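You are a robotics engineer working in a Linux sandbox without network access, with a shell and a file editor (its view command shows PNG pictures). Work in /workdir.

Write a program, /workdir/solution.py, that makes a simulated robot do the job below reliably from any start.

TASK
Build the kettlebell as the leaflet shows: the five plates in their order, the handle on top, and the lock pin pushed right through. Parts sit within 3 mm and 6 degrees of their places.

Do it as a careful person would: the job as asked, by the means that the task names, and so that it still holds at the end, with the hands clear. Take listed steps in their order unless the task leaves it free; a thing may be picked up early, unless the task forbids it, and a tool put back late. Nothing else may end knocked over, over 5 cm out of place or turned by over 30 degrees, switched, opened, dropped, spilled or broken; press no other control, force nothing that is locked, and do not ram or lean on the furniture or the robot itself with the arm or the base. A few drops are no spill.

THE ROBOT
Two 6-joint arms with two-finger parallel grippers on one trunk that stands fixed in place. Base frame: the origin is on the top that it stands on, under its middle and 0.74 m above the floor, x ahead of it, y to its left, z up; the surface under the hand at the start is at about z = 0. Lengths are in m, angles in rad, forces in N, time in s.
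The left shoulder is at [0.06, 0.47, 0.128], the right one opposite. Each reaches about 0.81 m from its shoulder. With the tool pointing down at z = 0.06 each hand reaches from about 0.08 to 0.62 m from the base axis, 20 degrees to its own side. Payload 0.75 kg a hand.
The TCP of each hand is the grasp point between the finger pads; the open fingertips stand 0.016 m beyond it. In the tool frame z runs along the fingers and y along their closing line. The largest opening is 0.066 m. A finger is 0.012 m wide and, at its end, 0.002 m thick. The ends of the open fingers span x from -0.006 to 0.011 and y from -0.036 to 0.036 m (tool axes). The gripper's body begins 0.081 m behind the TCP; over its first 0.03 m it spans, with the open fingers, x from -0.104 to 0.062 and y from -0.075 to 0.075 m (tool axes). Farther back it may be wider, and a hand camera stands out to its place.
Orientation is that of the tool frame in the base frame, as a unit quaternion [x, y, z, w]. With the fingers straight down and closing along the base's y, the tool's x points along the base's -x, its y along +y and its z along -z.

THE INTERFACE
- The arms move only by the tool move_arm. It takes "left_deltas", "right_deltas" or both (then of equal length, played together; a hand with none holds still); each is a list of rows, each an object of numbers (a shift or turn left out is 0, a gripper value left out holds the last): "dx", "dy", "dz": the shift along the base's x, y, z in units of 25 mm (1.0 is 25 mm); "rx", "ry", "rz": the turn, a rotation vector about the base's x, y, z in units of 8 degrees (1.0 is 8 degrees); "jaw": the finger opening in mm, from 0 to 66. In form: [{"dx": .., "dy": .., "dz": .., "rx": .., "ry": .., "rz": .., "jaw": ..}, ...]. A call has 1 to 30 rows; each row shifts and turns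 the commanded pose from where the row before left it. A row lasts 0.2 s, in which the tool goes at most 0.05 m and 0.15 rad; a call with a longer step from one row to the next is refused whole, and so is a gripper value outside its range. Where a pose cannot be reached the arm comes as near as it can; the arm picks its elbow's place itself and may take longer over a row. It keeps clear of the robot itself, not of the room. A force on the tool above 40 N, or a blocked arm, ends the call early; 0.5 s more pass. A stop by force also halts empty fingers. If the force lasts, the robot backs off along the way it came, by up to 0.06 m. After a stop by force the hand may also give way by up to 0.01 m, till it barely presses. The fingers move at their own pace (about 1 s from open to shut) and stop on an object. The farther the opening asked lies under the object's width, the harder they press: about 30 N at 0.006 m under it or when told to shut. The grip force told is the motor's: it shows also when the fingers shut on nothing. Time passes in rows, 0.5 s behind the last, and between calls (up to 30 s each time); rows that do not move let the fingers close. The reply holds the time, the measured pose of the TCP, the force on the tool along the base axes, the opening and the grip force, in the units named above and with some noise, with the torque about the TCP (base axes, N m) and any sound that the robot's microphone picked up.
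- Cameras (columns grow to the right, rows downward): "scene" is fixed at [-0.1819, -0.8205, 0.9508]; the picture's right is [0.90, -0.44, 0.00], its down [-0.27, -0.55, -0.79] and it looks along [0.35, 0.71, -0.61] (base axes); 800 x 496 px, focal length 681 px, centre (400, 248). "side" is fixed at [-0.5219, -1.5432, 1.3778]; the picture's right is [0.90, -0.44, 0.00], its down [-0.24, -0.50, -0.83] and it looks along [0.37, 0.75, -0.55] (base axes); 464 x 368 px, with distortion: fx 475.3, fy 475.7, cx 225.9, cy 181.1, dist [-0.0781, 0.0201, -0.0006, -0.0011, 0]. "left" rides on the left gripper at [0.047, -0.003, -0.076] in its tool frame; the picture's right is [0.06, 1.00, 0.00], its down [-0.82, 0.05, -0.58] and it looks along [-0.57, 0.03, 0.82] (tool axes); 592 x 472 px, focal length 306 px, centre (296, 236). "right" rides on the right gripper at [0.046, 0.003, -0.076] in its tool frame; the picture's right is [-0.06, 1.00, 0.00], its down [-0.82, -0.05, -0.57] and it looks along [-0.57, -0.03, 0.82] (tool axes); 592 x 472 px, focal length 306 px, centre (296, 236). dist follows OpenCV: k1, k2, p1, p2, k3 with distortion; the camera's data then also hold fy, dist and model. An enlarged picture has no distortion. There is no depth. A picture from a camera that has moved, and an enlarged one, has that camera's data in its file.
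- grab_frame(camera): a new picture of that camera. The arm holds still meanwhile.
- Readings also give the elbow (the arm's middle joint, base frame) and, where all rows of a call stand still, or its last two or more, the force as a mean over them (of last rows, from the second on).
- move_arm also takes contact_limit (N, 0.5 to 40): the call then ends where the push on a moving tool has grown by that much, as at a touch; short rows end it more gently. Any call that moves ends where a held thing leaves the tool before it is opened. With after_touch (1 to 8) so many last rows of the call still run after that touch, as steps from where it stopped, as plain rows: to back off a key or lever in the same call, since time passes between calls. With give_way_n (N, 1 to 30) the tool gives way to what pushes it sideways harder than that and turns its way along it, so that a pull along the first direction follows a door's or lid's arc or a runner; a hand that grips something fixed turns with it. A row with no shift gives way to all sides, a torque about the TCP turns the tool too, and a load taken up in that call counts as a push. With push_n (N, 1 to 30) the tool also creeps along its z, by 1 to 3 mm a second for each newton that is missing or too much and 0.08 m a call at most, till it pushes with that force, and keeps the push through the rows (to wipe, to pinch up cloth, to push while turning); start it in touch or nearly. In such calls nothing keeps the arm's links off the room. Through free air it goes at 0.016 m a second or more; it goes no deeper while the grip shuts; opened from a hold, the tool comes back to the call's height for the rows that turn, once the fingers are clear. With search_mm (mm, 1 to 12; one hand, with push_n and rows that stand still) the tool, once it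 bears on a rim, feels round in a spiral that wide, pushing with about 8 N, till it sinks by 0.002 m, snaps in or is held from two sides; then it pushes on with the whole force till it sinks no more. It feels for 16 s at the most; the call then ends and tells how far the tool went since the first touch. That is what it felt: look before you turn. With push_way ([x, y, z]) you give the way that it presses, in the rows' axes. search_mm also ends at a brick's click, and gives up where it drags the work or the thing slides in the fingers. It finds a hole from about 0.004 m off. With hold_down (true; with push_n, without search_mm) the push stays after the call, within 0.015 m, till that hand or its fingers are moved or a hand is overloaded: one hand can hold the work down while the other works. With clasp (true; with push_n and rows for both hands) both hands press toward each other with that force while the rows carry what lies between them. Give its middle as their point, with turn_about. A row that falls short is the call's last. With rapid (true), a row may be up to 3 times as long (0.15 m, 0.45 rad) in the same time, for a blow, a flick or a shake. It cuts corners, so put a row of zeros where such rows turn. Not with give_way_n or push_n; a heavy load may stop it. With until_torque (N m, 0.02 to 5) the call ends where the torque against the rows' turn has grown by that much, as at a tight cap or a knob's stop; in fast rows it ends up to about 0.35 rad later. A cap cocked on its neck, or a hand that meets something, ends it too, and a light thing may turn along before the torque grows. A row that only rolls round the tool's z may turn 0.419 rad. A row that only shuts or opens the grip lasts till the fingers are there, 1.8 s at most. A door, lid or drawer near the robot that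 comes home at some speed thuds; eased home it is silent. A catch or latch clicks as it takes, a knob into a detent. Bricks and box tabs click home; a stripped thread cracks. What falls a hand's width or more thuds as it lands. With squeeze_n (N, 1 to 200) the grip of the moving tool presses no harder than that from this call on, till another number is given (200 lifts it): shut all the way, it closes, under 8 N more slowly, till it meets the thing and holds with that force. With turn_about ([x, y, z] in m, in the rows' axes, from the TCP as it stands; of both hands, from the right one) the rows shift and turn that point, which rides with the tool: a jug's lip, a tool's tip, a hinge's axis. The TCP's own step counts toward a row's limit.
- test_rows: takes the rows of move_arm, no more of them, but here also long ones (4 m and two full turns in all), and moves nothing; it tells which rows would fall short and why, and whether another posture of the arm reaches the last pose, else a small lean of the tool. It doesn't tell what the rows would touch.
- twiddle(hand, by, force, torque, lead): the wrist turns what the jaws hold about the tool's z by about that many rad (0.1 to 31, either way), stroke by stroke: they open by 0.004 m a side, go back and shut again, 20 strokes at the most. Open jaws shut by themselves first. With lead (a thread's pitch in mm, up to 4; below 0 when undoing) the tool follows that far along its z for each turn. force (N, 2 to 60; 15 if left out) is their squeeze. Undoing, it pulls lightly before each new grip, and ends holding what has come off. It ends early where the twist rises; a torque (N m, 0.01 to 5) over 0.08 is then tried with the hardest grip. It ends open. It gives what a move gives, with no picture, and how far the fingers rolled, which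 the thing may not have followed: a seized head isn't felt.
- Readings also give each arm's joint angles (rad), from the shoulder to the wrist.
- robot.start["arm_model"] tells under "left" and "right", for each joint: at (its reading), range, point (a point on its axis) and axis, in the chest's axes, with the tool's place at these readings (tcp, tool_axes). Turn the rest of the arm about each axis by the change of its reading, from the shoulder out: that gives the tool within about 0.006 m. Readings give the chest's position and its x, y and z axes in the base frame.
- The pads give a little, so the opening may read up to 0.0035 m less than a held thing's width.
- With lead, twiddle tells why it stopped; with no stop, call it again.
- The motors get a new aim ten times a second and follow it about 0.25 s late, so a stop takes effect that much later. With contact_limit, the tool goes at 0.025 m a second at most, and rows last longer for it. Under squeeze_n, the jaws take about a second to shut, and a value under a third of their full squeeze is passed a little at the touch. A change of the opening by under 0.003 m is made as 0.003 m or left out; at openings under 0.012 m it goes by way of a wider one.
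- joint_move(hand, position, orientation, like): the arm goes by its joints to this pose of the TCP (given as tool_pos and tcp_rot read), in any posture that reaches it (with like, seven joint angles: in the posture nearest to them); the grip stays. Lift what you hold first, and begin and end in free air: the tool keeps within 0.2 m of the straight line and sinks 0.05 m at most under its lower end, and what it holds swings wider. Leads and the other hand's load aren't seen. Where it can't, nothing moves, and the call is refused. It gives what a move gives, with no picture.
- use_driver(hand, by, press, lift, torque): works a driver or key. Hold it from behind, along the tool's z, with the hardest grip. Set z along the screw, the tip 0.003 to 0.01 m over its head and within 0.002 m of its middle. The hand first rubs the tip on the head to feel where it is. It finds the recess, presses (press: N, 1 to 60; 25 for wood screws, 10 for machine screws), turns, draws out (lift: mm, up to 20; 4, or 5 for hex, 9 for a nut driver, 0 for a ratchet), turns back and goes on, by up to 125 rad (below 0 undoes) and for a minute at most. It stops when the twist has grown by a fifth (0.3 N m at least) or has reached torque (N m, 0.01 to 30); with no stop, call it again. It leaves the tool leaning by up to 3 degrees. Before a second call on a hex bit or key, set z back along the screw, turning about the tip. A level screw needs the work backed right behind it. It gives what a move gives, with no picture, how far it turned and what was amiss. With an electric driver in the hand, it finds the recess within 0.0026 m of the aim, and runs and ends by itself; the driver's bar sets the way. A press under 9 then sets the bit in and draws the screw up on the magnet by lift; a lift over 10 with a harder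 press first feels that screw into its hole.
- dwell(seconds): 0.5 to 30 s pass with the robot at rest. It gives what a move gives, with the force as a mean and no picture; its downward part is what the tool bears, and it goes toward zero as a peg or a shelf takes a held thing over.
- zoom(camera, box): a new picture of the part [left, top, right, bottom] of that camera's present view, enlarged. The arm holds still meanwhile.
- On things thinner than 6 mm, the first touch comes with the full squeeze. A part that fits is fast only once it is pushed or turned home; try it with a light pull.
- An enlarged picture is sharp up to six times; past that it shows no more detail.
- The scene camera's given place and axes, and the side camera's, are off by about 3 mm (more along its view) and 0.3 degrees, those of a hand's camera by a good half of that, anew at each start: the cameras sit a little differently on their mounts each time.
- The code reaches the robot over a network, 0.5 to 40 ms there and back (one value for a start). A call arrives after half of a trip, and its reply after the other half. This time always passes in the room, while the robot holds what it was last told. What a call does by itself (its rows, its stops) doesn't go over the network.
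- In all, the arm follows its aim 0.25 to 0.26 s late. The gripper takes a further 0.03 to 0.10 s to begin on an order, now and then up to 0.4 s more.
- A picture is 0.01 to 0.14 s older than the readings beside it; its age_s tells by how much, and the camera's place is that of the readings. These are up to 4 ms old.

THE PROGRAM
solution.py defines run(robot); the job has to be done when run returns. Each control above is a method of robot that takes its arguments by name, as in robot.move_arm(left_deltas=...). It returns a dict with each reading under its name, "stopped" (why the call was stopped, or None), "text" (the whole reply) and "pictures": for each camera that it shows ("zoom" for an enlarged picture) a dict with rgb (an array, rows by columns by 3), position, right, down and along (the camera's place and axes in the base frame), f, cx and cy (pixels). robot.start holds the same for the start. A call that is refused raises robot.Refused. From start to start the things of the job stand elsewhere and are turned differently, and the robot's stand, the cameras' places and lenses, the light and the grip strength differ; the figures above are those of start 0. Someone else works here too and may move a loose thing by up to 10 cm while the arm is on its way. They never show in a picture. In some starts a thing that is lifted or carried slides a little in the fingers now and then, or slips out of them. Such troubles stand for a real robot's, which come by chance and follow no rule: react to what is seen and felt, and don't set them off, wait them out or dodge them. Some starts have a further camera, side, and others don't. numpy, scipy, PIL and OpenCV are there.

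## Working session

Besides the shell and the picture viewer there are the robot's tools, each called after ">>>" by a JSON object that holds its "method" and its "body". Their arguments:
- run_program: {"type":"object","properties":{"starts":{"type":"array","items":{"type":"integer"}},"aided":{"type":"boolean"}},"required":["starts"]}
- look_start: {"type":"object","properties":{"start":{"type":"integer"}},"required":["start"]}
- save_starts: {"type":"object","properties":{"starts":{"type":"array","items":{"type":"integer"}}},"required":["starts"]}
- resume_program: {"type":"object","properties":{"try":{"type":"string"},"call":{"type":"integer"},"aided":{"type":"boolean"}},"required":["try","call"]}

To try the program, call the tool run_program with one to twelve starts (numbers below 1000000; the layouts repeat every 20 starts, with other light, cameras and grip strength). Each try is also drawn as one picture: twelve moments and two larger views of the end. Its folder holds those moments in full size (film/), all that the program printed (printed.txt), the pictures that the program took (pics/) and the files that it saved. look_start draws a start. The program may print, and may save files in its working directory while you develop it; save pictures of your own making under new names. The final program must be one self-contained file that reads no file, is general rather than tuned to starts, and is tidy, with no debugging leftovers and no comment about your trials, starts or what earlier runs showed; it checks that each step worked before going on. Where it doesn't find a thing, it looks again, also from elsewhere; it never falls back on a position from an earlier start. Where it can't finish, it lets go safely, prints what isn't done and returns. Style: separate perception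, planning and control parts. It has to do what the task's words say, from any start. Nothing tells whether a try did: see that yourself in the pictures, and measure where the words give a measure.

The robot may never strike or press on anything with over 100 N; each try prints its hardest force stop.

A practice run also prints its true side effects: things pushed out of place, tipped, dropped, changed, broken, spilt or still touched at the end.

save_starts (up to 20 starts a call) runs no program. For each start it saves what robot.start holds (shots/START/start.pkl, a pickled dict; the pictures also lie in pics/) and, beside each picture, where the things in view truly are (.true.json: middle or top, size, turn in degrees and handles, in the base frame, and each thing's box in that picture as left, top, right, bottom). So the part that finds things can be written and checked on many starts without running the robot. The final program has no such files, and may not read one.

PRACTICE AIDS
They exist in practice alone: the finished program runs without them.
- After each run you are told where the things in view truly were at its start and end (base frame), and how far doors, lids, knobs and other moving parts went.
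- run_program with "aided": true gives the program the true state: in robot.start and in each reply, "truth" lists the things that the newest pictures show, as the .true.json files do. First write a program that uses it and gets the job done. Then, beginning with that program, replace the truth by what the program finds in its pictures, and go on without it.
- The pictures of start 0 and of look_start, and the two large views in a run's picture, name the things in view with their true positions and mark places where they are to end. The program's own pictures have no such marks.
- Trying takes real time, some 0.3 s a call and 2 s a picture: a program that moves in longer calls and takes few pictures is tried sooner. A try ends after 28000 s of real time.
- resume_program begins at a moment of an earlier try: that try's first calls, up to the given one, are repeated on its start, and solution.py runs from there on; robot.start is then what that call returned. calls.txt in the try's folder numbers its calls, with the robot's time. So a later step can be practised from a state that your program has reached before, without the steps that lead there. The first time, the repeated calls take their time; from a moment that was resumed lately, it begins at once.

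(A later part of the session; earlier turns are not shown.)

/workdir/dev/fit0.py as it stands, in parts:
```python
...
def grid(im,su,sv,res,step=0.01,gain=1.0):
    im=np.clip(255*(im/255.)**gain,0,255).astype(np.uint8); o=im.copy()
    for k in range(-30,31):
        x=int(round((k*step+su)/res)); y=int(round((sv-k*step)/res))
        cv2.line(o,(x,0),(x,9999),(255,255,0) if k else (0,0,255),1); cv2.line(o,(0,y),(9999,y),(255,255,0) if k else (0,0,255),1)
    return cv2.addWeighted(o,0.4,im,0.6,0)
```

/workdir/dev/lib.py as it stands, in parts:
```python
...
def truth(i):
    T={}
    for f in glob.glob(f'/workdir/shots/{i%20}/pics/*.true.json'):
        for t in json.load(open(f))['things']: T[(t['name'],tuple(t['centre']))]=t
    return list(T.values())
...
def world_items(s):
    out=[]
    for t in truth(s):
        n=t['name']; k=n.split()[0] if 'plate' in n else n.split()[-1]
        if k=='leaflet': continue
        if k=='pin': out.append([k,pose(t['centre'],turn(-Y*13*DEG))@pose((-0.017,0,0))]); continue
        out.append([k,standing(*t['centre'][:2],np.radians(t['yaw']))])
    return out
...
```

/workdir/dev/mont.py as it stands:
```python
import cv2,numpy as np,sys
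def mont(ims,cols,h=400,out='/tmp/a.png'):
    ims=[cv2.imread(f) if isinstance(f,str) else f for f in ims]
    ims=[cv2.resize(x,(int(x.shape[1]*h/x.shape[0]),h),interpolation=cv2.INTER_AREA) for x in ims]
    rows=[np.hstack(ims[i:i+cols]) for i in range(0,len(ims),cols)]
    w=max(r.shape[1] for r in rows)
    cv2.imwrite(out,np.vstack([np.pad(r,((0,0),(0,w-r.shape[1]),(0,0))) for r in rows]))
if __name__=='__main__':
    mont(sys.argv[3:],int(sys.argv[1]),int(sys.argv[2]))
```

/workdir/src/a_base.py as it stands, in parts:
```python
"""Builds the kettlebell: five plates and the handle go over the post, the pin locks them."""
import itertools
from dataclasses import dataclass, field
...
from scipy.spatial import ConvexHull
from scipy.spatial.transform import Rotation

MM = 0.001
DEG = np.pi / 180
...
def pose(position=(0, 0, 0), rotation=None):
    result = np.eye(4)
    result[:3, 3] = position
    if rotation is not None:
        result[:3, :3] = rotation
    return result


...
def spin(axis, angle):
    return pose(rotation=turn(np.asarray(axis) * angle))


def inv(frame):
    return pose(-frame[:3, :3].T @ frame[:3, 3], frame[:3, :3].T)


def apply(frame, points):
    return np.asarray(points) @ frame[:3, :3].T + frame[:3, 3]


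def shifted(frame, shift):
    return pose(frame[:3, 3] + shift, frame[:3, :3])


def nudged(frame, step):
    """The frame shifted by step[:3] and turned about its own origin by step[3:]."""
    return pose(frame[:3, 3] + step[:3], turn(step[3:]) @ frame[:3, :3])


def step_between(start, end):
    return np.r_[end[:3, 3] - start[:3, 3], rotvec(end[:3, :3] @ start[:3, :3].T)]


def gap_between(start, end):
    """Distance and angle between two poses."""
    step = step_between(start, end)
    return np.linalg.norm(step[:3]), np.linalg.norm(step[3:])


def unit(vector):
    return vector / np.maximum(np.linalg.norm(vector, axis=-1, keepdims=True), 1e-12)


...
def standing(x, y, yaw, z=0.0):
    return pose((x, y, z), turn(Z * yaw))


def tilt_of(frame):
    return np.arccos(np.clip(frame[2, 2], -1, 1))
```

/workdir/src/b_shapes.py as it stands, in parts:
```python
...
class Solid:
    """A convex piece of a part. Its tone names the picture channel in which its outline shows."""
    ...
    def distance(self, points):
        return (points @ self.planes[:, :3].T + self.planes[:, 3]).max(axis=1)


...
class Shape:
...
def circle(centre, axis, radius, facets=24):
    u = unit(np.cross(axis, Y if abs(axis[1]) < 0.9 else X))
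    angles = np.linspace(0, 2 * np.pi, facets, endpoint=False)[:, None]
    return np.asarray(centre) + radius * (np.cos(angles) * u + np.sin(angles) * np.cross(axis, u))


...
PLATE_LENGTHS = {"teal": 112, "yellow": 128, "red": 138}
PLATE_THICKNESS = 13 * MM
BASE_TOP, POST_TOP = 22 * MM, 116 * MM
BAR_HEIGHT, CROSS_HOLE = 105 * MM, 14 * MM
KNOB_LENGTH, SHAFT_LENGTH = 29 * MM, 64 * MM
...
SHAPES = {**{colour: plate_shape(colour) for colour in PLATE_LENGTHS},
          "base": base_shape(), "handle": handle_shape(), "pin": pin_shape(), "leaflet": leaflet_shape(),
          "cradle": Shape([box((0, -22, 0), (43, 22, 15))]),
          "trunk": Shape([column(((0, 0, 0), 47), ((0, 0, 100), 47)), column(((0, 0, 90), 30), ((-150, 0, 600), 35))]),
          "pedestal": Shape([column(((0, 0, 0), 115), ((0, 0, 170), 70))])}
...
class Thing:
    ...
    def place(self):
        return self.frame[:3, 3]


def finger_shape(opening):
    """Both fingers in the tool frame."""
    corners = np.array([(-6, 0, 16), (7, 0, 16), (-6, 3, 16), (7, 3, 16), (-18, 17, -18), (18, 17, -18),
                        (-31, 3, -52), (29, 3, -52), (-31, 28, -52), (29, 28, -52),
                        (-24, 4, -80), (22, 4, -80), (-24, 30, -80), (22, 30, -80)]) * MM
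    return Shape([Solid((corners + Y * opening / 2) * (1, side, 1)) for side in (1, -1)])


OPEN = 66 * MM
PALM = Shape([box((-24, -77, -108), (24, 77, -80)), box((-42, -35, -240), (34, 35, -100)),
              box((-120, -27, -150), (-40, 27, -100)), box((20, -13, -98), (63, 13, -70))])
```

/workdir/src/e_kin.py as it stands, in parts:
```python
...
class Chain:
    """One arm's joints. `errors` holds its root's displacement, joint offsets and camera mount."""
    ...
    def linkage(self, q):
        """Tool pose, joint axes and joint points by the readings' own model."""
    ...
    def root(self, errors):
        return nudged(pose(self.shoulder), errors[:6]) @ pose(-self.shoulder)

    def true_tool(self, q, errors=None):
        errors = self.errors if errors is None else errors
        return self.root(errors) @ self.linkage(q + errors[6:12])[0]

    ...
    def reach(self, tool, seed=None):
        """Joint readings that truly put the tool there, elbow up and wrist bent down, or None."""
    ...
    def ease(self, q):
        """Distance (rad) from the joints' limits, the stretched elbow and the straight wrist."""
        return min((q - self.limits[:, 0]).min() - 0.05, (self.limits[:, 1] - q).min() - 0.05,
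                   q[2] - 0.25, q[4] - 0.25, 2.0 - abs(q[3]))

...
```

View /workdir/start0/pics/000_scene.png

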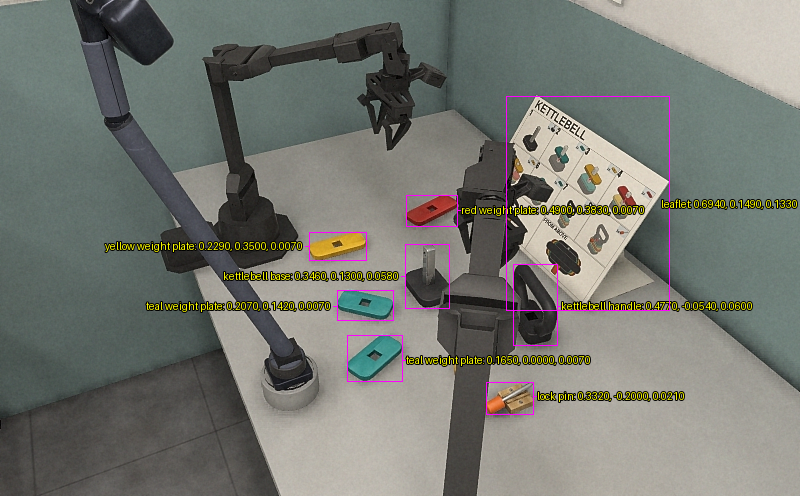

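```bash
cd /workdir; cat dev/lagtest.py dev/t.py; python3 - <<'E'
import pickle,numpy as np
np.set_printoptions(precision=3,suppress=True,linewidth=170)
s=pickle.load(open('shots/0/start.pkl','rb'))
print(s.keys())
for h in ('left','right'):
    for k,v in s['arm_model'][h].items(): print(h,k,np.array(v).tolist())
E
cat shots/0/pics/000_scene.true.json | head -c 2500
```

```text
import pickle,sys
def tool_of(r,hand): return pose(r[hand+'_tool_pos'],Rotation.from_quat(r[hand+'_tcp_rot']).as_matrix())
def run(robot):
    st=robot.start; chest=pose(st['chest position']); log=[]
    rng=np.random.default_rng(0)
    for hand,s in(('right',-1),('left',1)):
        ch=Chain(st['arm_model'][hand],chest); cmd=tool_of(st,hand); qc=ch.solve(cmd,ch.zero)
        def go(q,n):
            nonlocal cmd,qc
            rows=[]
            for k in range(1,n+1):
                T=ch.linkage(qc+(q-qc)*k/n)[0]; d=step_between(cmd,T); cmd=T
                rows.append(dict(zip(['dx','dy','dz','rx','ry','rz'],map(float,np.r_[d[:3]/.025,d[3:]/DEG/8]))))
            r=robot.move_arm(**{hand+'_deltas':rows}); qc=q.copy()
            qr=np.array(r[hand+'_joint angles'])[ch.used]
            log.append((hand,q.copy(),ch.solve(tool_of(r,hand),qr),qr,r[hand+'_contact_force'],r[hand+'_torque']))
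        q0=ch.reach(pose((.3,s*.2,.22),np.diag([-1.,1,-1])))
        go(q0,20)
        for sign in(1,-1,1):
            for k in range(14): go(qc+sign*np.array([.002,.0015,.0015,.004,.002,.004]),1)
            for k in range(3): go(qc,1)
        for k in range(16): go(q0+rng.uniform(-.08,.08,6),4)
    pickle.dump(log,open('log.pkl','wb'))
exec(open('/workdir/dev/lib.py').read())
import time, warnings; warnings.simplefilter('ignore')
for s in range(int(sys.argv[1]),20,2):
    st=pickle.load(open(f'shots/{s}/start.pkl','rb')); W=world_items(s)
    W+=[['leaflet',standing(*t['centre'][:2],np.radians(t['yaw']+90))@pose((-.096,0,0))] for t in truth(s) if t['name']=='leaflet']
    for cam in('scene','left','right'):
        v=View(st['pictures'][cam]); t0=time.time()
        if cam!='scene': v.blockers=[(finger_shape(OPEN),tool_of(st,cam))]
        else: v.blockers=[(SHAPES['trunk'],np.eye(4))]
        line=f'{s} {cam[0]}:'
        for k in('base','handle','pin','teal','yellow','red','leaflet'):
            for f in detect(k,v):
                d=[(np.linalg.norm(T[:2,3]-f.frame[:2,3]),T) for kk,T in W if kk==k]
                if not d: line+=f' {k[:2]}?'; continue
                d,T=min(d,key=lambda a:a[0]); a=(heading(f.frame)-heading(T))/DEG; a=(a+90)%180-90 if k!='pin' else a
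                bad=d>(.02 if cam=='scene' else .045) or abs(a)>8 or gap_between(pose(rotation=spin(Z,0)[:3,:3]),np.eye(4))[1]>1 or abs(tilt_of(f.frame)-tilt_of(T))>8*DEG
                line+=f' {k[:2]}'+(f'!({d*1000:.0f},{a:.0f},t{tilt_of(f.frame)/DEG:.0f},{f.support:.2f},{f.count})' if bad else '')
        print(line,'%.1fs'%(time.time()-t0))
dict_keys(['stopped', 'text', 't', 'left_tool_pos', 'left_tcp_rot', 'left_contact_force', 'left_torque', 'left_grip_width', 'left_grasp_force', 'left_joint angles', 'left_elbow', 'right_tool_pos', 'right_tcp_rot', 'right_contact_force', 'right_torque', 'right_grip_width', 'right_grasp_force', 'right_joint angles', 'right_elbow', 'chest position', 'chest axes', 'pictures', 'arm_model'])
left at [0.6538, -0.07941, 0.0, 1.41162, 0.0014, 1.81951, 0.65171]
left range [[-3.05433, 3.05433], [-1.81514, 1.22173], [0.0, 0.0], [0.03491, 3.10669], [-3.05433, 3.05433], [-1.8326, 2.19911], [-3.05433, 3.05433]]
left point [[0.06, 0.47, -0.048], [0.06, 0.47, 0.0], [0.06, 0.47, 0.0], [0.0882, 0.4484, 0.3038], [0.2425, 0.3302, 0.3511], [0.3196, 0.2711, 0.3747], [0.3187, 0.2716, 0.27]]
left axis [[0.0, 0.0, -1.0], [0.6081, 0.7938, 0.0], [0.0, 0.0, 0.0], [0.6081, 0.7938, 0.0], [-0.7713, 0.5909, -0.2363], [0.6084, 0.7936, -0.0013], [0.0089, -0.0052, 0.9999]]
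left slides [False, False, False, False, False, False, False]
left tcp [0.318, 0.2721, 0.175]
left tool_axes [[-1.0, 0.0015, 0.0081], [0.0015, 1.0, 0.0052], [-0.0081, 0.0052, -1.0]]
right at [0.95731, 0.59027, 0.0, 0.70948, 0.00052, 1.8586, 0.95592]
right range [[-3.05433, 3.05433], [-1.81514, 1.22173], [0.0, 0.0], [0.03491, 3.10669], [-3.05433, 3.05433], [-1.8326, 2.19911], [-3.05433, 3.05433]]
right point [[0.06, -0.47, -0.048], [0.06, -0.47, 0.0], [0.06, -0.47, 0.0], [0.1846, -0.293, 0.2161], [0.2955, -0.1354, 0.2697], [0.351, -0.0566, 0.2964], [0.3499, -0.0581, 0.1917]]
right axis [[0.0, 0.0, 1.0], [-0.8177, 0.5757, 0.0], [0.0, 0.0, 0.0], [-0.8177, 0.5757, 0.0], [0.5547, 0.7878, 0.2677], [-0.8178, 0.5755, 0.0005], [-0.0101, -0.0134, -0.9999]]
right slides [False, False, False, False, False, False, False]
right tcp [0.3491, -0.0593, 0.0967]
right tool_axes [[-1.0, -0.0008, 0.0093], [-0.001, 0.9999, -0.0134], [-0.0093, -0.0134, -0.9999]]
{"time_s": 0.0, "things": [{"name": "teal weight plate", "centre": [0.207, 0.142, 0.007], "size": [0.112, 0.056, 0.013], "yaw": -44.0, "tilt": 0, "foot_top_z": [0.0, 0.013], "box": [337, 290, 393, 320]}, {"name": "yellow weight plate", "centre": [0.327, -0.07, 0.007], "size": [0.128, 0.056, 0.013], "yaw": -118.0, "tilt": 0, "foot_top_z": [0.0, 0.013]}, {"name": "red weight plate", "centre": [0.49, 0.383, 0.007], "size": [0.138, 0.056, 0.013], "yaw": -165.0, "tilt": 0, "foot_top_z": [0.0, 0.013], "box": [406, 195, 457, 226]}, {"name": "yellow weight plate", "centre": [0.229, 0.35, 0.007], "size": [0.128, 0.056, 0.013], "yaw": 178.0, "tilt": 0, "foot_top_z": [0.0, 0.013], "box": [309, 232, 366, 260]}, {"name": "teal weight plate", "centre": [0.165, 0.0, 0.007], "size": [0.112, 0.056, 0.013], "yaw": 24.0, "tilt": 0, "foot_top_z": [0.0, 0.013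], "box": [347, 335, 402, 381]}, {"name": "kettlebell handle", "centre": [0.477, -0.054, 0.06], "size": [0.165, 0.056, 0.121], "yaw": -100.0, "tilt": 0, "foot_top_z": [0.0, 0.121], "box": [513, 264, 557, 345]}, {"name": "lock pin", "centre": [0.332, -0.2, 0.021], "size": [0.022, 0.022, 0.094], "yaw": -90.0, "tilt": 103, "foot_top_z": [-0.001, 0.042], "box": [486, 382, 533, 414]}, {"name": "kettlebell base", "centre": [0.346, 0.13, 0.058], "size": [0.104, 0.076, 0.116], "yaw": -90.0, "tilt": 0, "foot_top_z": [0.0, 0.116], "box": [405, 244, 449, 308]}, {"name": "leaflet", "centre": [0.694, 0.149, 0.133], "size": [0.42, 0.193, 0.265], "yaw": -89.0, "tilt": 0, "foot_top_z": [0.0, 0.265], "box": [506, 96, 669, 310]}]}
```

```bash
cd /workdir; export OMP_NUM_THREADS=1; python3 - <<'E'
import pickle,numpy as np
np.set_printoptions(precision=1,suppress=True,linewidth=170)
L=pickle.load(open('runs/007_start9/log.pkl','rb'))
q0=L[0][2]
for i,(h,qc,q,qr,f,t) in enumerate(L[:68]):
    if i<38 or i>51: print(i,h[0],'lag',(qc-q)*1000,'pos',(q-q0)*1000,'rd',(q-qr)*1000,f)
E
head -c 1500 runs/007_start9/calls.txt; cat runs/005_start6/pics/010_*.json
```

```text
0 r lag [ -3.1 -12.7  13.4  -0.7 -11.9  -5.1] pos [0. 0. 0. 0. 0. 0.] rd [ 1.2 -0.3  1.4 -0.6 -1.8  0.3] [5.7, 6.4, 2.5]
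1 r lag [-0.6 -6.1  5.3  1.8 -6.8 -0.5] pos [-0.5 -5.1  9.6  1.5 -3.1 -0.6] rd [ 0.7 -0.4 -0.   0.9  1.1 -0.2] [5.9, 5.8, 2.1]
2 r lag [ 1.5 -5.6  7.2 -1.4 -5.3  1.7] pos [-0.6 -4.2  9.1  8.7 -2.7  1.2] rd [ 0.7  0.5 -1.5  1.1  1.6 -0.4] [3.5, 4.5, 1.7]
3 r lag [ 1.1 -2.8  7.2  2.6 -3.   1.3] pos [ 1.8 -5.4 10.6  8.7 -3.   5.6] rd [-0.9 -0.7  0.   1.1 -0.7 -1.1] [3.3, 4.4, 0.8]
4 r lag [ 2.4 -1.9  6.4  0.5 -3.2  2.7] pos [ 2.6 -4.8 13.  14.8 -0.7  8.2] rd [-0.2 -0.1 -1.6 -0.8  1.5  1.5] [4.7, 5.1, 2.8]
5 r lag [ 2.6  0.2  6.8  2.9 -2.  -1. ] pos [ 4.3 -5.4 14.1 16.4  0.  15.9] rd [-0.5 -0.7 -0.5  0.8  0.3 -1.7] [1.8, 2.6, -0.4]
6 r lag [2.2 2.4 4.7 1.  0.6 0.8] pos [ 6.7 -6.1 17.7 22.3 -0.5 18.1] rd [ 0.9 -1.4  0.1 -0.3 -0.3  0.4] [3.2, 4.8, 1.9]
7 r lag [3.  4.5 0.9 3.3 3.1 3.7] pos [ 7.9 -6.8 23.  24.  -1.  19.2] rd [ 0.1 -2.1  1.4  1.4 -0.8  0.5] [3.8, 3.8, 2.2]
8 r lag [ 5.1  5.2  3.2 -0.2  1.5  4. ] pos [ 7.8 -5.9 22.1 31.5  2.6 23. ] rd [ 0.  -1.2 -0.5 -0.1  0.8  0.3] [1.4, 2.2, 0.7]
9 r lag [ 3.4  7.   3.8  4.6 -3.   4.1] pos [11.5 -6.3 23.1 30.7  9.1 26.8] rd [ 1.7  0.4  0.5 -0.9 -0.7  2.1] [1.2, 1.3, 0.5]
10 r lag [ 7.   8.8  4.7 -1.5 -1.2  4. ] pos [ 9.9 -6.6 23.7 40.8  9.3 31. ] rd [-1.9  0.1  1.1  2.2 -0.5 -1.7] [2.7, 2.3, 2.1]
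11 r lag [ 2.   8.9  7.1  3.  -5.6  0.8] pos [17.  -5.1 22.8 40.3 15.6 38.2] rd [ 0.2  1.6  0.2  1.7 -0.1 -0.5] [0.6, 1.7, 0.9]
12 r lag [ 2.  11.2  8.3  1.  -6.4  2.8] pos [19.  -6.  23.  46.3 18.4 40.1] rd [0.2 0.7 0.4 0.7 1.7 0.5] [-0.5, -0.4, -0.5]
13 r lag [ 1.9 12.4  9.8  3.2 -5.  -1.2] pos [21.  -5.6 23.  48.1 19.1 48.2] rd [-0.8  1.1  0.4  0.5  0.4 -0.5] [1.1, 0.0, 0.9]
14 r lag [ -0.5  13.7  10.8   3.3 -10.3  -1.7] pos [25.4 -5.4 23.5 51.9 26.4 52.7] rd [-0.3  1.3  0.9 -0.6  0.6  2. ] [-0.8, -0.5, -0.4]
15 r lag [  0.1  14.   10.7   1.8 -11.7  -1.2] pos [24.9 -5.8 23.7 53.5 27.8 52.1] rd [-0.9 -1.1  1.1  0.9  0.   1.5] [-1.7, -2.5, -0.8]
16 r lag [  0.1  14.   10.7   1.8 -11.7  -1.2] pos [24.9 -5.8 23.7 53.5 27.8 52.1] rd [-0.9 -1.1  1.1  0.9  0.   1.5] [-1.6, -0.9, -0.1]
17 r lag [  0.1  14.   10.7   1.8 -11.7  -1.2] pos [24.9 -5.8 23.7 53.5 27.8 52.1] rd [-0.9 -1.1  1.1  0.9  0.   1.5] [-0.7, -2.8, -1.6]
18 r lag [ -1.7  12.3   9.4  -2.2 -13.8  -5. ] pos [24.7 -5.5 23.5 53.5 27.9 51.9] rd [-1.1 -0.8  0.8  0.9  0.1  1.2] [-1.2, -0.2, 0.2]
19 r lag [ -2.2  10.9   8.6   1.7 -10.3  -7.5] pos [23.1 -5.6 22.7 45.6 22.4 50.4] rd [ 1.4 -0.9  0.1 -2.   1.7  1.7] [1.4, 0.9, 1.6]
20 r lag [ -0.7   9.3   6.6  -3.4 -10.3  -7.9] pos [19.6 -5.5 23.2 46.7 20.4 46.8] rd [ 0.8 -0.8  0.6  1.1 -0.4  0.1] [-0.9, -1.4, -1.3]
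21 r lag [ -1.7   6.5   7.2  -0.  -12.6  -3.1] pos [18.7 -4.3 21.2 39.3 20.7 38. ] rd [-0.1  0.4 -1.4 -1.3  2.  -0.7] [-1.4, -2.2, -1.3]
22 r lag [  0.8   6.4   4.4  -5.1 -13.4  -2.4] pos [14.1 -5.7 22.5 40.4 19.4 33.4] rd [ 1.3 -1.  -0.1  1.8  0.7  0.7] [-2.1, -2.1, -3.1]
23 r lag [ -1.8   5.1   3.4  -0.1 -11.1  -7.2] pos [14.7 -5.8 22.  31.4 15.1 34.1] rd [ 1.9 -1.1  0.4 -2.2 -0.6  1.4] [-0.1, 0.5, -1.0]
24 r lag [ -1.6   3.6   2.9  -5.4 -12.6 -11. ] pos [12.6 -5.9 21.  32.7 14.6 33.9] rd [ 0.8 -1.2 -0.6  1.1  0.9  1.3] [-3.4, -3.1, -3.5]
25 r lag [ -1.5   1.6   5.1  -3.3 -15.7  -7.1] pos [10.5 -5.4 17.2 26.6 15.7 26. ] rd [ 0.7 -0.7 -0.4 -0.   2.   1.3] [-2.9, -2.2, -3.2]
26 r lag [ -2.    0.3   4.6  -1.4 -16.5  -9.6] pos [ 8.9 -5.5 16.2 20.7 14.5 24.6] rd [-0.9 -0.8  0.6 -0.9  0.8 -0.1] [-1.9, -2.1, -3.0]
27 r lag [ -2.1  -1.6   5.4   0.9 -15.3  -3.8] pos [ 7.  -5.2 14.  14.4 11.4 14.8] rd [ 1.2  1.5 -1.6 -0.2  1.6  1.1] [-1.3, -2.1, -2.4]
28 r lag [ -2.   -2.6   5.4  -2.9 -16.5  -7.7] pos [ 4.9 -5.7 12.5 14.1 10.5 14.7] rd [ 0.1  1.1 -0.1 -0.4  0.8  1. ] [0.1, -0.1, -1.8]
29 r lag [-0.2 -1.9  2.1 -3.1 -7.9 -2. ] pos [ 1.2 -7.8 14.2 10.4 -0.   4.9] rd [ 0.4 -1.1  1.6  1.8 -1.8 -1.7] [2.1, 1.7, 0.0]
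30 r lag [  1.7  -5.    3.2  -5.7 -12.4  -0.1] pos [-2.8 -6.2 11.7  9.   2.5 -1. ] rd [-0.6  0.5 -0.9  0.4  2.7 -0.7] [-0.4, 0.6, -2.4]
31 r lag [  0.3  -6.7   2.   -5.2 -10.6  -5.5] pos [-3.4 -6.  11.4  4.5 -1.4  0.5] rd [-1.2  0.7 -1.2  0.9  0.9  0.8] [1.7, 2.0, -1.8]
32 r lag [-0.3 -6.   1.9 -3.7 -9.8 -6.2] pos [-2.8 -6.7 11.5  3.  -2.2  1.1] rd [-0.6 -0.  -1.1 -0.6  2.1  1.5] [1.3, 0.9, 0.3]
33 r lag [ -0.3  -6.    2.2  -3.7 -10.1  -6.2] pos [-2.8 -6.7 11.2  3.  -1.8  1.1] rd [-0.6 -0.  -1.4 -0.6  2.4  1.5] [1.4, 1.2, -1.0]
34 r lag [ 0.4 -4.1  0.5 -4.8 -6.1 -5.5] pos [-3.5 -8.7 12.9  4.1 -5.8  0.4] rd [-1.2 -2.   0.2  0.5 -1.6  0.7] [1.6, 1.7, -0.3]
35 r lag [ 1.7 -3.5  3.9 -0.9 -5.  -2.2] pos [-2.7 -7.7 11.   4.1 -5.   1.2] rd [-0.5  1.   0.4  0.5  0.3  1.5] [1.6, 1.7, 0.3]
36 r lag [ 1.5 -1.5  4.4  3.1 -2.5  1.6] pos [-0.6 -8.2 12.   4.2 -5.4  1.3] rd [ 0.7  0.5  1.4  0.6 -0.2  1.7] [2.5, 1.7, -0.8]
37 r lag [ 1.6 -1.   7.4 -0.4 -7.5 -2.1] pos [ 1.3 -7.2 10.5 11.7  1.6  9.1] rd [ 0.5  1.5 -0.1  1.1  1.8  0.4] [1.5, 1.1, 0.3]
52 r lag [  4.  -14.6  -2.3  -8.1  -4.5   5.4] pos [ 14.9 -35.  -57.8 -69.9  42.7  55.6] rd [ 0.1 -0.3  1.6  1.5 -0.1 -0.1] [0.3, -0.4, -4.1]
53 r lag [ -1.5  18.7  22.1  -0.3 -12.3  -6.4] pos [ 15.5   5.3  -1.7  69.2  51.  -78.3] rd [ 0.7 -0.  -0.3  0.6 -0.8  0.1] [0.0, 0.8, 2.2]
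54 r lag [ 9.7 -9.7 12.5 -8.6 -8.8 10.4] pos [ 44.4 -77.7  37.6 -44.   55.   -8.8] rd [-0.4  0.  -1.   1.4  1.2 -0.5] [5.4, 5.2, 2.0]
55 r lag [-1.7 16.7 -5.5 -0.1 -6.8  6.3] pos [-33.4 -41.8 -56.6 -60.8  22.2  12.2] rd [ 0.8 -0.1  0.8 -1.4 -0.6  0.5] [-5.0, -3.9, -3.3]
56 r lag [  6.7   9.   14.1   4.3 -10.7   0.1] pos [  8.7 -40.4  78.8  72.   28.4  18.9] rd [0.9 1.3 0.2 0.4 0.7 1.2] [3.9, 4.0, 1.8]
57 r lag [ 8.  11.3 -1.6 -2.9 -8.9 -3.4] pos [ 19.1 -41.9 -43.4  37.7   1.  -32. ] rd [ 2.3 -0.1 -0.  -2.9 -0.8  1.3] [-4.3, -4.2, -3.1]
58 r lag [ 5.5 29.6  4.3 -4.2 -4.7  8.1] pos [-10.9  20.   78.6 -19.3   4.2 -41.7] rd [ 0.3  0.7 -0.   1.1 -0.6 -1.3] [0.1, 1.0, 2.7]
59 r lag [  5.8 -18.1   2.   -0.3 -16.6   2.1] pos [  6.2 -20.6  -5.9  62.1 -39.   12.6] rd [ 0.4  0.2  0.5  0.5  0.2 -1.1] [1.3, 0.3, -3.1]
60 r lag [ 1.2 19.8 16.  -9.  -6.3  2.3] pos [-70.9  20.7  43.3 -33.4  54.6 -78. ] rd [ 1.4 -0.6 -0.3 -1.   0.8  0.3] [0.1, 1.1, 1.8]
61 r lag [  1.5  -9.9 -14.4  -1.2  -7.2  -4.7] pos [-30.8 -58.8  19.9  47.9 -47.8 -72. ] rd [-0.6 -0.1  0.3  0.3 -0.6  1.3] [0.4, -0.6, -3.0]
62 r lag [ 4.4 -0.9 -4.4 -8.7 -1.7  6.9] pos [-22.8 -60.  -47.6  20.8 -42.5  15.6] rd [-1.6 -1.3  0.7  1.2 -2.2 -2.1] [-2.0, -2.1, -4.2]
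63 r lag [-4.5 25.   6.3 -6.2  0.6  6.4] pos [-46.6  33.  -14.5 -57.7   8.1  56.9] rd [-0.4 -0.3  0.9 -0.3 -0.7 -0.8] [0.9, -0.1, 2.7]
64 r lag [ 5.  22.5  8.6  2.1 -2.9  1.1] pos [-17.6  37.5   4.8 -14.8  10.2  73. ] rd [ 0.6 -1.8  1.2 -1.4  0.4  1.3] [1.0, 0.3, 2.3]
65 r lag [  7.3  -9.7  10.   -3.4 -11.6  -0.7] pos [61.5 -9.4 44.6  2.3  4.4 41.4] rd [-0.3 -0.7  1.   0.7 -0.4  1.7] [5.4, 6.6, 2.7]
66 r lag [-6.8 28.  -0.9  4.5 -6.8 -5.7] pos [ -9.9  -3.3  48.1  63.9 -66.8  37.3] rd [-0.7 -0.6 -1.5  0.4 -0.5 -1.4] [-0.7, -0.3, 0.1]
67 r lag [ 2.1 21.6 -6.8 -1.2 -1.3 -2.5] pos [ 63.3  40.6 -57.5  58.6  66.4  70.6] rd [-0.5  0.3 -0.1  1.   2.6  1. ] [-4.5, -5.9, -3.1]
1 4.6 s move_arm
2 5.3 s move_arm
3 6.0 s move_arm
4 6.8 s move_arm
5 7.5 s move_arm
6 8.2 s move_arm
7 8.9 s move_arm
8 9.6 s move_arm
9 10.3 s move_arm
10 11.1 s move_arm
11 11.8 s move_arm
12 12.5 s move_arm
13 13.2 s move_arm
14 13.9 s move_arm
15 14.6 s move_arm
16 15.4 s move_arm
17 16.1 s move_arm
18 16.8 s move_arm
19 17.5 s move_arm
20 18.3 s move_arm
21 19.0 s move_arm
22 19.8 s move_arm
23 20.5 s move_arm
24 21.2 s move_arm
25 21.9 s move_arm
26 22.6 s move_arm
27 23.3 s move_arm
28 24.3 s move_arm
29 25.0 s move_arm
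30 25.7 s move_arm
31 26.4 s move_arm
32 27.1 s move_arm
33 27.9 s move_arm
34 28.6 s move_arm
35 29.3 s move_arm
36 30.0 s move_arm
37 30.7 s move_arm
38 31.5 s move_arm
39 32.2 s move_arm
40 33.0 s move_arm
41 33.7 s move_arm
42 34.4 s move_arm
43 35.1 s move_arm
44 35.8 s move_arm
45 36.5 s move_arm
46 37.3 s move_arm
47 38.0 s move_arm
48 38.7 s move_arm
49 39.4 s move_arm
50 40.1 s move_arm
51 40.9 s move_arm
52 41.6 s move_arm
53 42.9 s move_arm
54 44.2 s move_arm
55 45.6 s move_arm
56 47.0 s move_arm
57 48.4 s move_arm
58 49.7 s move_arm
59 51.0 s move_arm
60 52.3 s move_arm
61 53.6 s move_arm
62 55.0 s move_arm
63 56.3 s move_arm
64 57.6 s move_arm
65 58.9 s move_arm
66 60.2 s move_arm
67 61.5 s move_arm
68 62.9 s move_arm
69 67.4 s move_arm
70 68.1 s move_arm
71 68.8 s move_arm
72 69.8 s move_arm
73 70.5 s move_arm
74 71.2 s move_arm
75 71.9 s move_arm
76 72.7 s move_arm
77 73.4 s move_arm
78 74.1 s move_arm
79 74.9 s move_arm
80 75.7 s move_a{"position": [0.2793, 0.1093, 0.2763], "right": [0.3365, 0.9416, 0.0145], "down": [0.8775, -0.3191, 0.3579], "along": [0.3417, -0.1076, -0.9336], "f": 306.4, "cx": 296.0, "cy": 236.0, "age_s": 0.022}
```

```bash
cd /workdir; cat > src/f_plan.py <<'E'


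# ----------------------------------------------------------------------------------------------
# Planning: keeping clear of things
# ----------------------------------------------------------------------------------------------

CRUISE_HEIGHT = 135 * MM  # above every loose part
FREE_GAP = 15 * MM


def skin(shape, spacing):
    """Points spread over a shape's surface, the outermost one of each cell of a grid."""
    points = []
    for solid in shape.solids:
        for a, b, c in solid.vertices[ConvexHull(solid.vertices).simplices]:
            n = int(np.linalg.norm([b - a, c - a, c - b], axis=1).max() / spacing * 1.5) + 1
            points += [a + (b - a) * i / n + (c - a) * j / n for i in range(n + 1) for j in range(n + 1 - i)]
    points = np.array(points)
    points = points[np.argsort(-np.linalg.norm(points - points.mean(axis=0), axis=1))]
    return points[np.unique(np.round(points / spacing), axis=0, return_index=True)[1]]


@functools.lru_cache(maxsize=None)
def hand_skin(opening_mm):
    """Points on the hand in the tool frame, and the room that each needs: little at the fingertips."""
    points = np.vstack([skin(finger_shape(opening_mm * MM), 9 * MM), skin(PALM, 16 * MM)])
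    return points, np.interp(-points[:, 2], (0, 80 * MM, 200 * MM), (1 * MM, 6 * MM, 12 * MM))


@functools.lru_cache(maxsize=None)
def part_skin(kind):
    return skin(SHAPES[kind], 10 * MM)


def limbs(chain, q):
    """Upper arm and forearm as (from, to, radius)."""
    shoulder, elbow, _, wrist = apply(chain.root(chain.errors), chain.linkage(q + chain.errors[6:12])[2][1:5])
    return [((shoulder + elbow) / 2, elbow, 60 * MM), (elbow, wrist, 42 * MM)]


def arm_bodies(chain, q, opening):
    """The whole arm as (shape, pose) pairs, to keep clear of or to tell what it hides."""
    (_, elbow, thick), forearm = limbs(chain, q)
    solids = []
    for start, end, radius in ((chain.shoulder, elbow, thick), forearm):
        way = unit(end - start)
        solids.append(Solid(np.vstack([circle(start - way * radius * 0.7, way, radius, 8),
                                       circle(end + way * radius * 0.7, way, radius, 8)])))
    tool = chain.true_tool(q)
    return [(Shape(solids), np.eye(4)), (PALM, tool), (finger_shape(opening), tool)]


class Space:
    """Tells how much room one arm has, with its fingers open so far and with its load."""

    def __init__(self, chain, obstacles, opening=OPEN, load=None):
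        self.chain = chain
        self.points, self.needs = hand_skin(round(opening / MM))
        if load is not None:
            carried = apply(load.frame, part_skin(load.kind))
            self.points, self.needs = np.vstack([self.points, carried]), np.r_[self.needs, np.zeros(len(carried))]
        self.solids = [(solid, inv(frame)) for shape, frame in obstacles for solid in shape.solids]
        self.middles = np.array([apply(inv(into), solid.middle) for solid, into in self.solids])
        self.radii = np.array([solid.radius for solid, _ in self.solids])

    def gap(self, q, enough=30 * MM):
        """The least spare room, counted up to `enough`; below zero something is too near."""
        points, needs = [apply(self.chain.true_tool(q), self.points)], [self.needs]
        for start, end, radius in limbs(self.chain, q):
            points.append(np.linspace(start, end, 8)), needs.append(np.full(8, radius))
        points, needs = np.vstack(points), np.concatenate(needs)
        least = min(enough, (points[:, 2] - needs).min())
        near = cdist(self.middles, points) - self.radii[:, None] - needs < least
        for index in np.flatnonzero(near.any(axis=1)):
            solid, into = self.solids[index]
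            least = min(least, (solid.distance(apply(into, points[near[index]])) - needs[near[index]]).min())
        return least

    def line(self, start, end, seed=None):
        """Joint readings along a straight line of the tool, or None where it is out of reach or blocked."""
        path = straight(self.chain, start, end, seed, 12 * MM)
        return path if path is not None and all(self.gap(q, 1 * MM) > 0 for q in path) else None

    def toll(self, corners, least):
        """The cost of a way through these joint readings; infinite where it leaves less room than `least`."""
        path = through(self.chain, corners, 20 * MM)
        tools = [self.chain.true_tool(q) for q in path]
        steps = np.diff([tool[:3, 3] for tool in tools], axis=0)
        lows = np.array([apply(tool, self.points)[:, 2].min() for tool in tools[1:]])
        for q, tool in zip(path, tools):
            from_ends = min(sum(gap_between(tool, end) * np.array([1, 0.1])) for end in (tools[0], tools[-1]))
            if self.gap(q) < min(FREE_GAP, least + from_ends / 5):
                return np.inf
        low_flight = np.linalg.norm(steps[:, :2], axis=1) @ np.clip((CRUISE_HEIGHT - lows) / (20 * MM), 0, 1)
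        return np.linalg.norm(steps, axis=1).sum() + 0.1 * np.abs(np.diff(path, axis=0)).max(axis=1).sum() + 6 * low_flight

    def raised(self, q, height):
        """The posture with the hand that much higher: level where it reaches, else by the shoulder."""
        level = self.chain.reach(shifted(self.chain.true_tool(q), Z * height), q)
        return level if level is not None else q - np.eye(6)[1] * height / 0.5

    def route(self, start, goal):
        """Joint readings to pass through on a free way to the goal, or None."""
        least = min(self.gap(start), self.gap(goal)) - 2 * MM
        heights = (0, 0.05, 0.11, 0.2)
        ways = [[start, self.raised(start, up), self.raised(goal, down), goal]
                for up, down in sorted(itertools.product(heights, heights), key=sum)]
        folded = [np.r_[q[0], -0.35, 1.75, 0, 1.6, q[5]] for q in (start, goal)]
        detours = [[way[0], way[1], *middle, way[2], way[3]] for way in ways[::5]
                   for middle in (folded[:1], folded[1:], folded)]
        for choice in (ways, detours):
            tolls = [self.toll(way, least) for way in choice]
            if np.isfinite(min(tolls)):
                return choice[int(np.argmin(tolls))][1:]
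        return None


def straight(chain, start, end, seed=None, spacing=5 * MM):
    """Joint readings that take the tool straight from one pose to another, or None."""
    step = step_between(start, end)
    count = int(np.ceil(max(np.linalg.norm(step[:3]), 0.2 * np.linalg.norm(step[3:]), 1e-9) / spacing))
    path = []
    for share in np.linspace(0, 1, count + 1):
        seed = chain.reach(nudged(start, step * share), seed)
        if seed is None:
            return None
        path.append(seed)
    return path


def sweep(chain, start, end):
    """A bound on how far the hand goes between two joint readings, its turn included."""
    return np.abs(end - start) @ np.array([0.5, 0.5, 0.4, 0.2, 0.2, 0.15]) / 1.5


def through(chain, corners, spacing):
    """Joint readings from corner to corner, about `spacing` apart."""
    path = [corners[0]]
    for start, end in zip(corners, corners[1:]):
        path += list(np.linspace(start, end, int(np.ceil(sweep(chain, start, end) / spacing)) + 1)[1:])
    return np.array(path if len(path) > 1 else path * 2)


# ----------------------------------------------------------------------------------------------
# Planning: how to take a part and where to put it
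# ----------------------------------------------------------------------------------------------

DOWN = pose(rotation=np.diag([-1.0, 1.0, -1.0]))
ORDER = ("teal", "yellow", "red", "yellow", "teal", "handle", "pin")
WIDTHS = {**dict.fromkeys(PLATE_LENGTHS, 56 * MM), "handle": 25 * MM, "pin": 22 * MM}
APPROACH, LIFT, RETREAT = 60 * MM, 45 * MM, 45 * MM
BLOCK_HALF_WIDTH = 28 * MM


def opening_for(kind):
    return min(OPEN, WIDTHS[kind] + 22 * MM)


def grasps(kind):
    """(cost, tool pose in the part's frame) pairs, the best first."""
    found = []
    if kind in PLATE_LENGTHS:
        for lean in np.arange(-50, 51, 10) * DEG:
            height = (3 + 6 * np.cos(lean) + 6.5 * abs(np.sin(lean))) * MM
            found.append((lean ** 2, pose(Z * height) @ spin(Y, lean) @ DOWN @ pose(-Z * 10 * MM)))
    elif kind == "handle":
        for lean, roll in itertools.product(np.arange(-60, 61, 15) * DEG, np.arange(-100, 101, 20) * DEG):
            found.append((lean ** 2 + roll ** 2,
                          pose(Z * BAR_HEIGHT) @ spin(X, roll) @ spin(Y, lean) @ DOWN @ pose(-Z * 5 * MM)))
    else:
        for lean, flip in itertools.product(np.arange(20, 81, 10) * DEG, (0, np.pi)):
            found.append(((lean - 45 * DEG) ** 2, pose(-X * 16 * MM) @ spin(Y, -lean) @ spin(Z, flip) @ DOWN
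                          @ pose(-Z * 9 * MM)))
    return sorted(found, key=lambda pair: pair[0])


def likenesses(kind, frame):
    """The frames in which a part looks and fits the same."""
    if kind == "pin":
        return [frame @ spin(X, roll) for roll in np.arange(-90, 91, 15) * DEG]
    return [frame, frame @ spin(Z, np.pi)]


@dataclass
class Seat:
    """Where a part goes, and the straight way (a vector) by which it gets there."""
    frame: np.ndarray
    way: np.ndarray

    @property
    def entrance(self):
        return shifted(self.frame, -self.way)


def seat_for(step, base):
    """The seat of the part that comes at this step of ORDER."""
    height = BASE_TOP + min(step, ORDER.index("handle")) * PLATE_THICKNESS
    if ORDER[step] != "pin":
        return Seat(base @ pose(Z * height), -Z * (POST_TOP + 25 * MM - height))
    across = base[:3, 1] * np.sign(base[0, 1])
    middle = apply(base, Z * (height + CROSS_HOLE))
    frame = pose(middle - across * BLOCK_HALF_WIDTH, np.c_[across, np.cross(Z, across), Z])
    return Seat(frame, across * (SHAFT_LENGTH + 15 * MM))


@dataclass
class Transfer:
    """A way for one hand to take a part and put it on its seat."""
    hand: str
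    grasp: np.ndarray   # the tool in the part's frame
    source: np.ndarray  # the part's frame where it lies
    seat: Seat
    cost: float


def strain(chain, path):
    """A cost for postures in which the arm is stretched, its wrist is straight or its forearm rolled."""
    return max(0.02 / (chain.ease(q) + 0.05) + 0.05 * q[3] ** 2 for q in path)


def pick_cost(space, tool):
    paths = [space.line(tool, end) for end in (tool @ pose(-Z * APPROACH), shifted(tool, Z * LIFT))]
    if any(path is None for path in paths):
        return np.inf
    return strain(space.chain, paths[0] + paths[1]) + 0.002 / (space.gap(paths[0][1]) + 2 * MM)


def place_cost(space, seat, grasp):
    tool = seat.frame @ grasp
    way_in = space.line(shifted(tool, -seat.way), tool)
    way_out = way_in and space.line(tool, tool @ pose(-Z * RETREAT), way_in[-1])
    if way_out is None:
        return np.inf
    return strain(space.chain, way_in + way_out) + 0.002 / (min(map(space.gap, way_in[:-1])) + 2 * MM)


def best_seat(space, kind, seat, grasp):
    """(cost, seat) for the best of the alike ways to seat a part that is held by this grasp."""
    seats = [Seat(frame, seat.way) for frame in likenesses(kind, seat.frame)]
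    return min(((place_cost(space, alike, grasp), alike) for alike in seats), key=lambda pair: pair[0])


def plan_transfer(chains, obstacles, thing, seat):
    """The best way to bring a thing to its seat in one grasp, or None. obstacles: for each hand."""
    best = Transfer("", np.eye(4), thing.frame, seat, np.inf)
    for hand, chain in chains.items():
        opening = opening_for(thing.kind)
        at_source = Space(chain, obstacles[hand] + [thing.body], opening)
        at_seat = Space(chain, obstacles[hand], opening)
        for cost, grasp in grasps(thing.kind):
            if cost >= best.cost:
                break
            picks = [(pick_cost(at_source, frame @ grasp), frame) for frame in likenesses(thing.kind, thing.frame)]
            picking, source = min(picks, key=lambda pair: pair[0])
            if cost + picking < best.cost:
                placing, target = best_seat(at_seat, thing.kind, seat, grasp)
                if cost + picking + placing < best.cost:
                    best = Transfer(hand, grasp, source, target, cost + picking + placing)
    return best if np.isfinite(best.cost) else None
E
sed -i 's/^import itertools/import functools\nimport itertools/; s/^from scipy.spatial.transform import Rotation/from scipy.spatial.distance import cdist\nfrom scipy.spatial.transform import Rotation/' src/a_base.py
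cat > dev/tplan.py <<'E'
exec(open('/workdir/dev/lib.py').read())
import time
def layout(s):
    W=[Thing(k,T) for k,T in world_items(s)]
    W+=[Thing('leaflet',standing(*t['centre'][:2],np.radians(t['yaw']+90))@pose((-.096,0,0))) for t in truth(s) if t['name']=='leaflet']
    return W
if __name__=='__main__':
  for s in range(int(sys.argv[1]),20,2):
    st=pickle.load(open(f'shots/{s}/start.pkl','rb')); W=layout(s)
    chains={h:Chain(st['arm_model'][h],pose(st['chest position'])) for h in('left','right')}
    bs=[t for t in W if t.kind=='base']
    if not bs: print(s,'no base'); continue
    base=bs[0]
    fix=[Thing('trunk',np.eye(4))]+[Thing('pedestal',pose((.06,y,0))) for y in(.47,-.47)]+[Thing('cradle',pose(t.place*(1,1,0))) for t in W if t.kind=='pin']
    line=f'{s} base {base.place[:2]}'; t0=time.time()
    for step,k in enumerate(ORDER):
        seat=seat_for(step,base.frame); c=[]
        for t in W:
            if t.kind==k and t.place[2]<.02:
                ob=[o.body for o in W+fix if o is not t]
                c.append((plan_transfer(chains,{'left':ob,'right':ob},t,seat),t))
        if not c: line+=f' | {k} unseen'; W.append(Thing(k,seat.frame)); continue
        p,t=min(c,key=lambda a:a[0].cost if a[0] else 99)
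        if p is None: line+=f' | {k} NONE {t.place[:2]}'
        else: line+=f' | {k[:2]} {p.hand[0]} {p.cost:.2f} t{tilt_of(p.seat.frame@p.grasp@DOWN)/DEG:.0f}'
        t.frame=seat.frame
    print(line,'%.1fs'%(time.time()-t0),flush=True)
E
export OMP_NUM_THREADS=1; python3 dev/tplan.py 0 > /tmp/o0 & python3 dev/tplan.py 1 >/tmp/o1; wait; cat /tmp/o0 /tmp/o1
```

```text
0 base [0.35 0.13] | te l 0.42 t10 | ye l 0.37 t0 | re l 0.36 t0 | ye l 0.45 t10 | te l 0.37 t0 | ha l 0.75 t36 | pi r 0.61 t42 19.7s
2 base [ 0.3  -0.02] | te r 0.43 t10 | ye r 0.40 t10 | re l 0.51 t20 | ye l 0.51 t20 | te r 0.44 t10 | ha r 0.33 t15 | pi r 0.61 t20 17.2s
4 base [0.35 0.13] | te l 0.45 t10 | ye l 0.37 t0 | re l 0.36 t0 | ye l 0.44 t10 | te l 0.39 t0 | ha r 1.23 t48 | pi r 0.61 t42 13.8s
6 base [0.3  0.03] | te l 0.41 t10 | ye l 0.40 t10 | re l 0.40 t10 | ye r 0.55 t0 | te l 0.43 t10 | ha r 0.48 t25 | pi r 0.52 t33 15.1s
8 base [0.25 0.08] | te l 0.42 t10 | ye l 0.37 t0 | re l 0.36 t0 | ye l 0.49 t10 | te l 0.42 t10 | ha r 0.58 t30 | pi r 0.63 t25 16.9s
10 base [0.3  0.03] | te l 0.43 t10 | ye l 0.40 t10 | re l 0.40 t10 | ye r 0.56 t20 | te r 0.51 t20 | ha r 0.48 t25 | pi r 0.52 t33 11.7s
12 base [0.35 0.13] | te l 0.42 t10 | ye l 0.37 t0 | re l 0.36 t0 | ye l 0.41 t0 | te l 0.37 t0 | ha l 0.63 t30 | pi r 0.61 t42 13.4s
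14 base [0.35 0.13] | te l 0.44 t10 | ye l 0.37 t0 | re l 0.40 t10 | yellow NONE [ 0.48 -0.12] | te l 0.78 t30 | ha l 0.48 t25 | pi r 0.60 t42 13.8s
16 base [0.3  0.08] | te l 0.42 t10 | ye l 0.37 t0 | re l 0.42 t10 | ye r 0.84 t30 | te l 0.40 t10 | ha l 0.69 t30 | pi r 0.51 t41 13.0s
18 base [0.3  0.08] | te l 0.42 t10 | ye l 0.37 t0 | re l 0.36 t0 | ye l 0.54 t20 | te l 0.55 t20 | ha r 0.70 t36 | pi r 0.51 t41 13.4s
1 base [ 0.35 -0.02] | te r 0.52 t20 | ye r 0.51 t20 | re l 0.68 t20 | ye l 0.64 t20 | te r 0.48 t10 | ha r 0.40 t15 | pi r 0.58 t30 15.1s
3 base [0.35 0.03] | te l 0.48 t10 | ye l 0.46 t10 | re l 0.44 t10 | ye r 0.73 t30 | te l 0.53 t20 | ha r 0.60 t30 | pi r 0.53 t33 14.7s
5 base [0.3  0.08] | te l 0.42 t10 | ye l 0.36 t0 | re l 0.40 t10 | ye r 0.79 t30 | te l 0.37 t0 | ha r 0.74 t30 | pi r 0.51 t41 13.6s
7 base [0.2  0.08] | te l 0.44 t10 | ye l 0.36 t0 | re l 0.37 t0 | ye l 0.44 t10 | te r 0.61 t20 | ha r 0.56 t30 | pin NONE [ 0.17 -0.25] 12.8s
9 base [0.35 0.13] | te l 0.44 t10 | ye l 0.37 t0 | re l 0.36 t0 | ye l 0.43 t10 | te l 0.37 t0 | ha r 1.27 t48 | pi r 0.61 t42 9.8s
11 base [0.35 0.13] | te l 0.42 t10 | ye l 0.36 t0 | re l 0.37 t0 | ye l 0.44 t10 | te l 0.37 t0 | ha l 1.60 t60 | pi r 0.61 t42 12.4s
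13 base [0.25 0.08] | te l 0.43 t10 | ye l 0.37 t0 | re l 0.52 t0 | ye r 0.58 t10 | te l 0.57 t20 | ha r 0.58 t30 | pi r 0.64 t25 12.0s
15 base [ 0.35 -0.02] | te r 0.53 t20 | ye r 0.50 t20 | re r 0.72 t30 | ye l 0.62 t20 | te r 0.50 t10 | ha r 0.40 t15 | pi r 0.58 t30 11.3s
17 base [0.3  0.03] | te l 0.44 t10 | ye l 0.40 t10 | re l 0.40 t10 | ye r 0.55 t0 | te l 0.43 t10 | ha l 0.44 t15 | pi r 0.52 t33 12.7s
19 base [0.35 0.03] | te l 0.50 t10 | ye l 0.46 t10 | re l 0.44 t10 | ye l 0.74 t30 | te r 0.72 t20 | ha r 0.56 t25 | pi r 0.53 t33 14.6s
```

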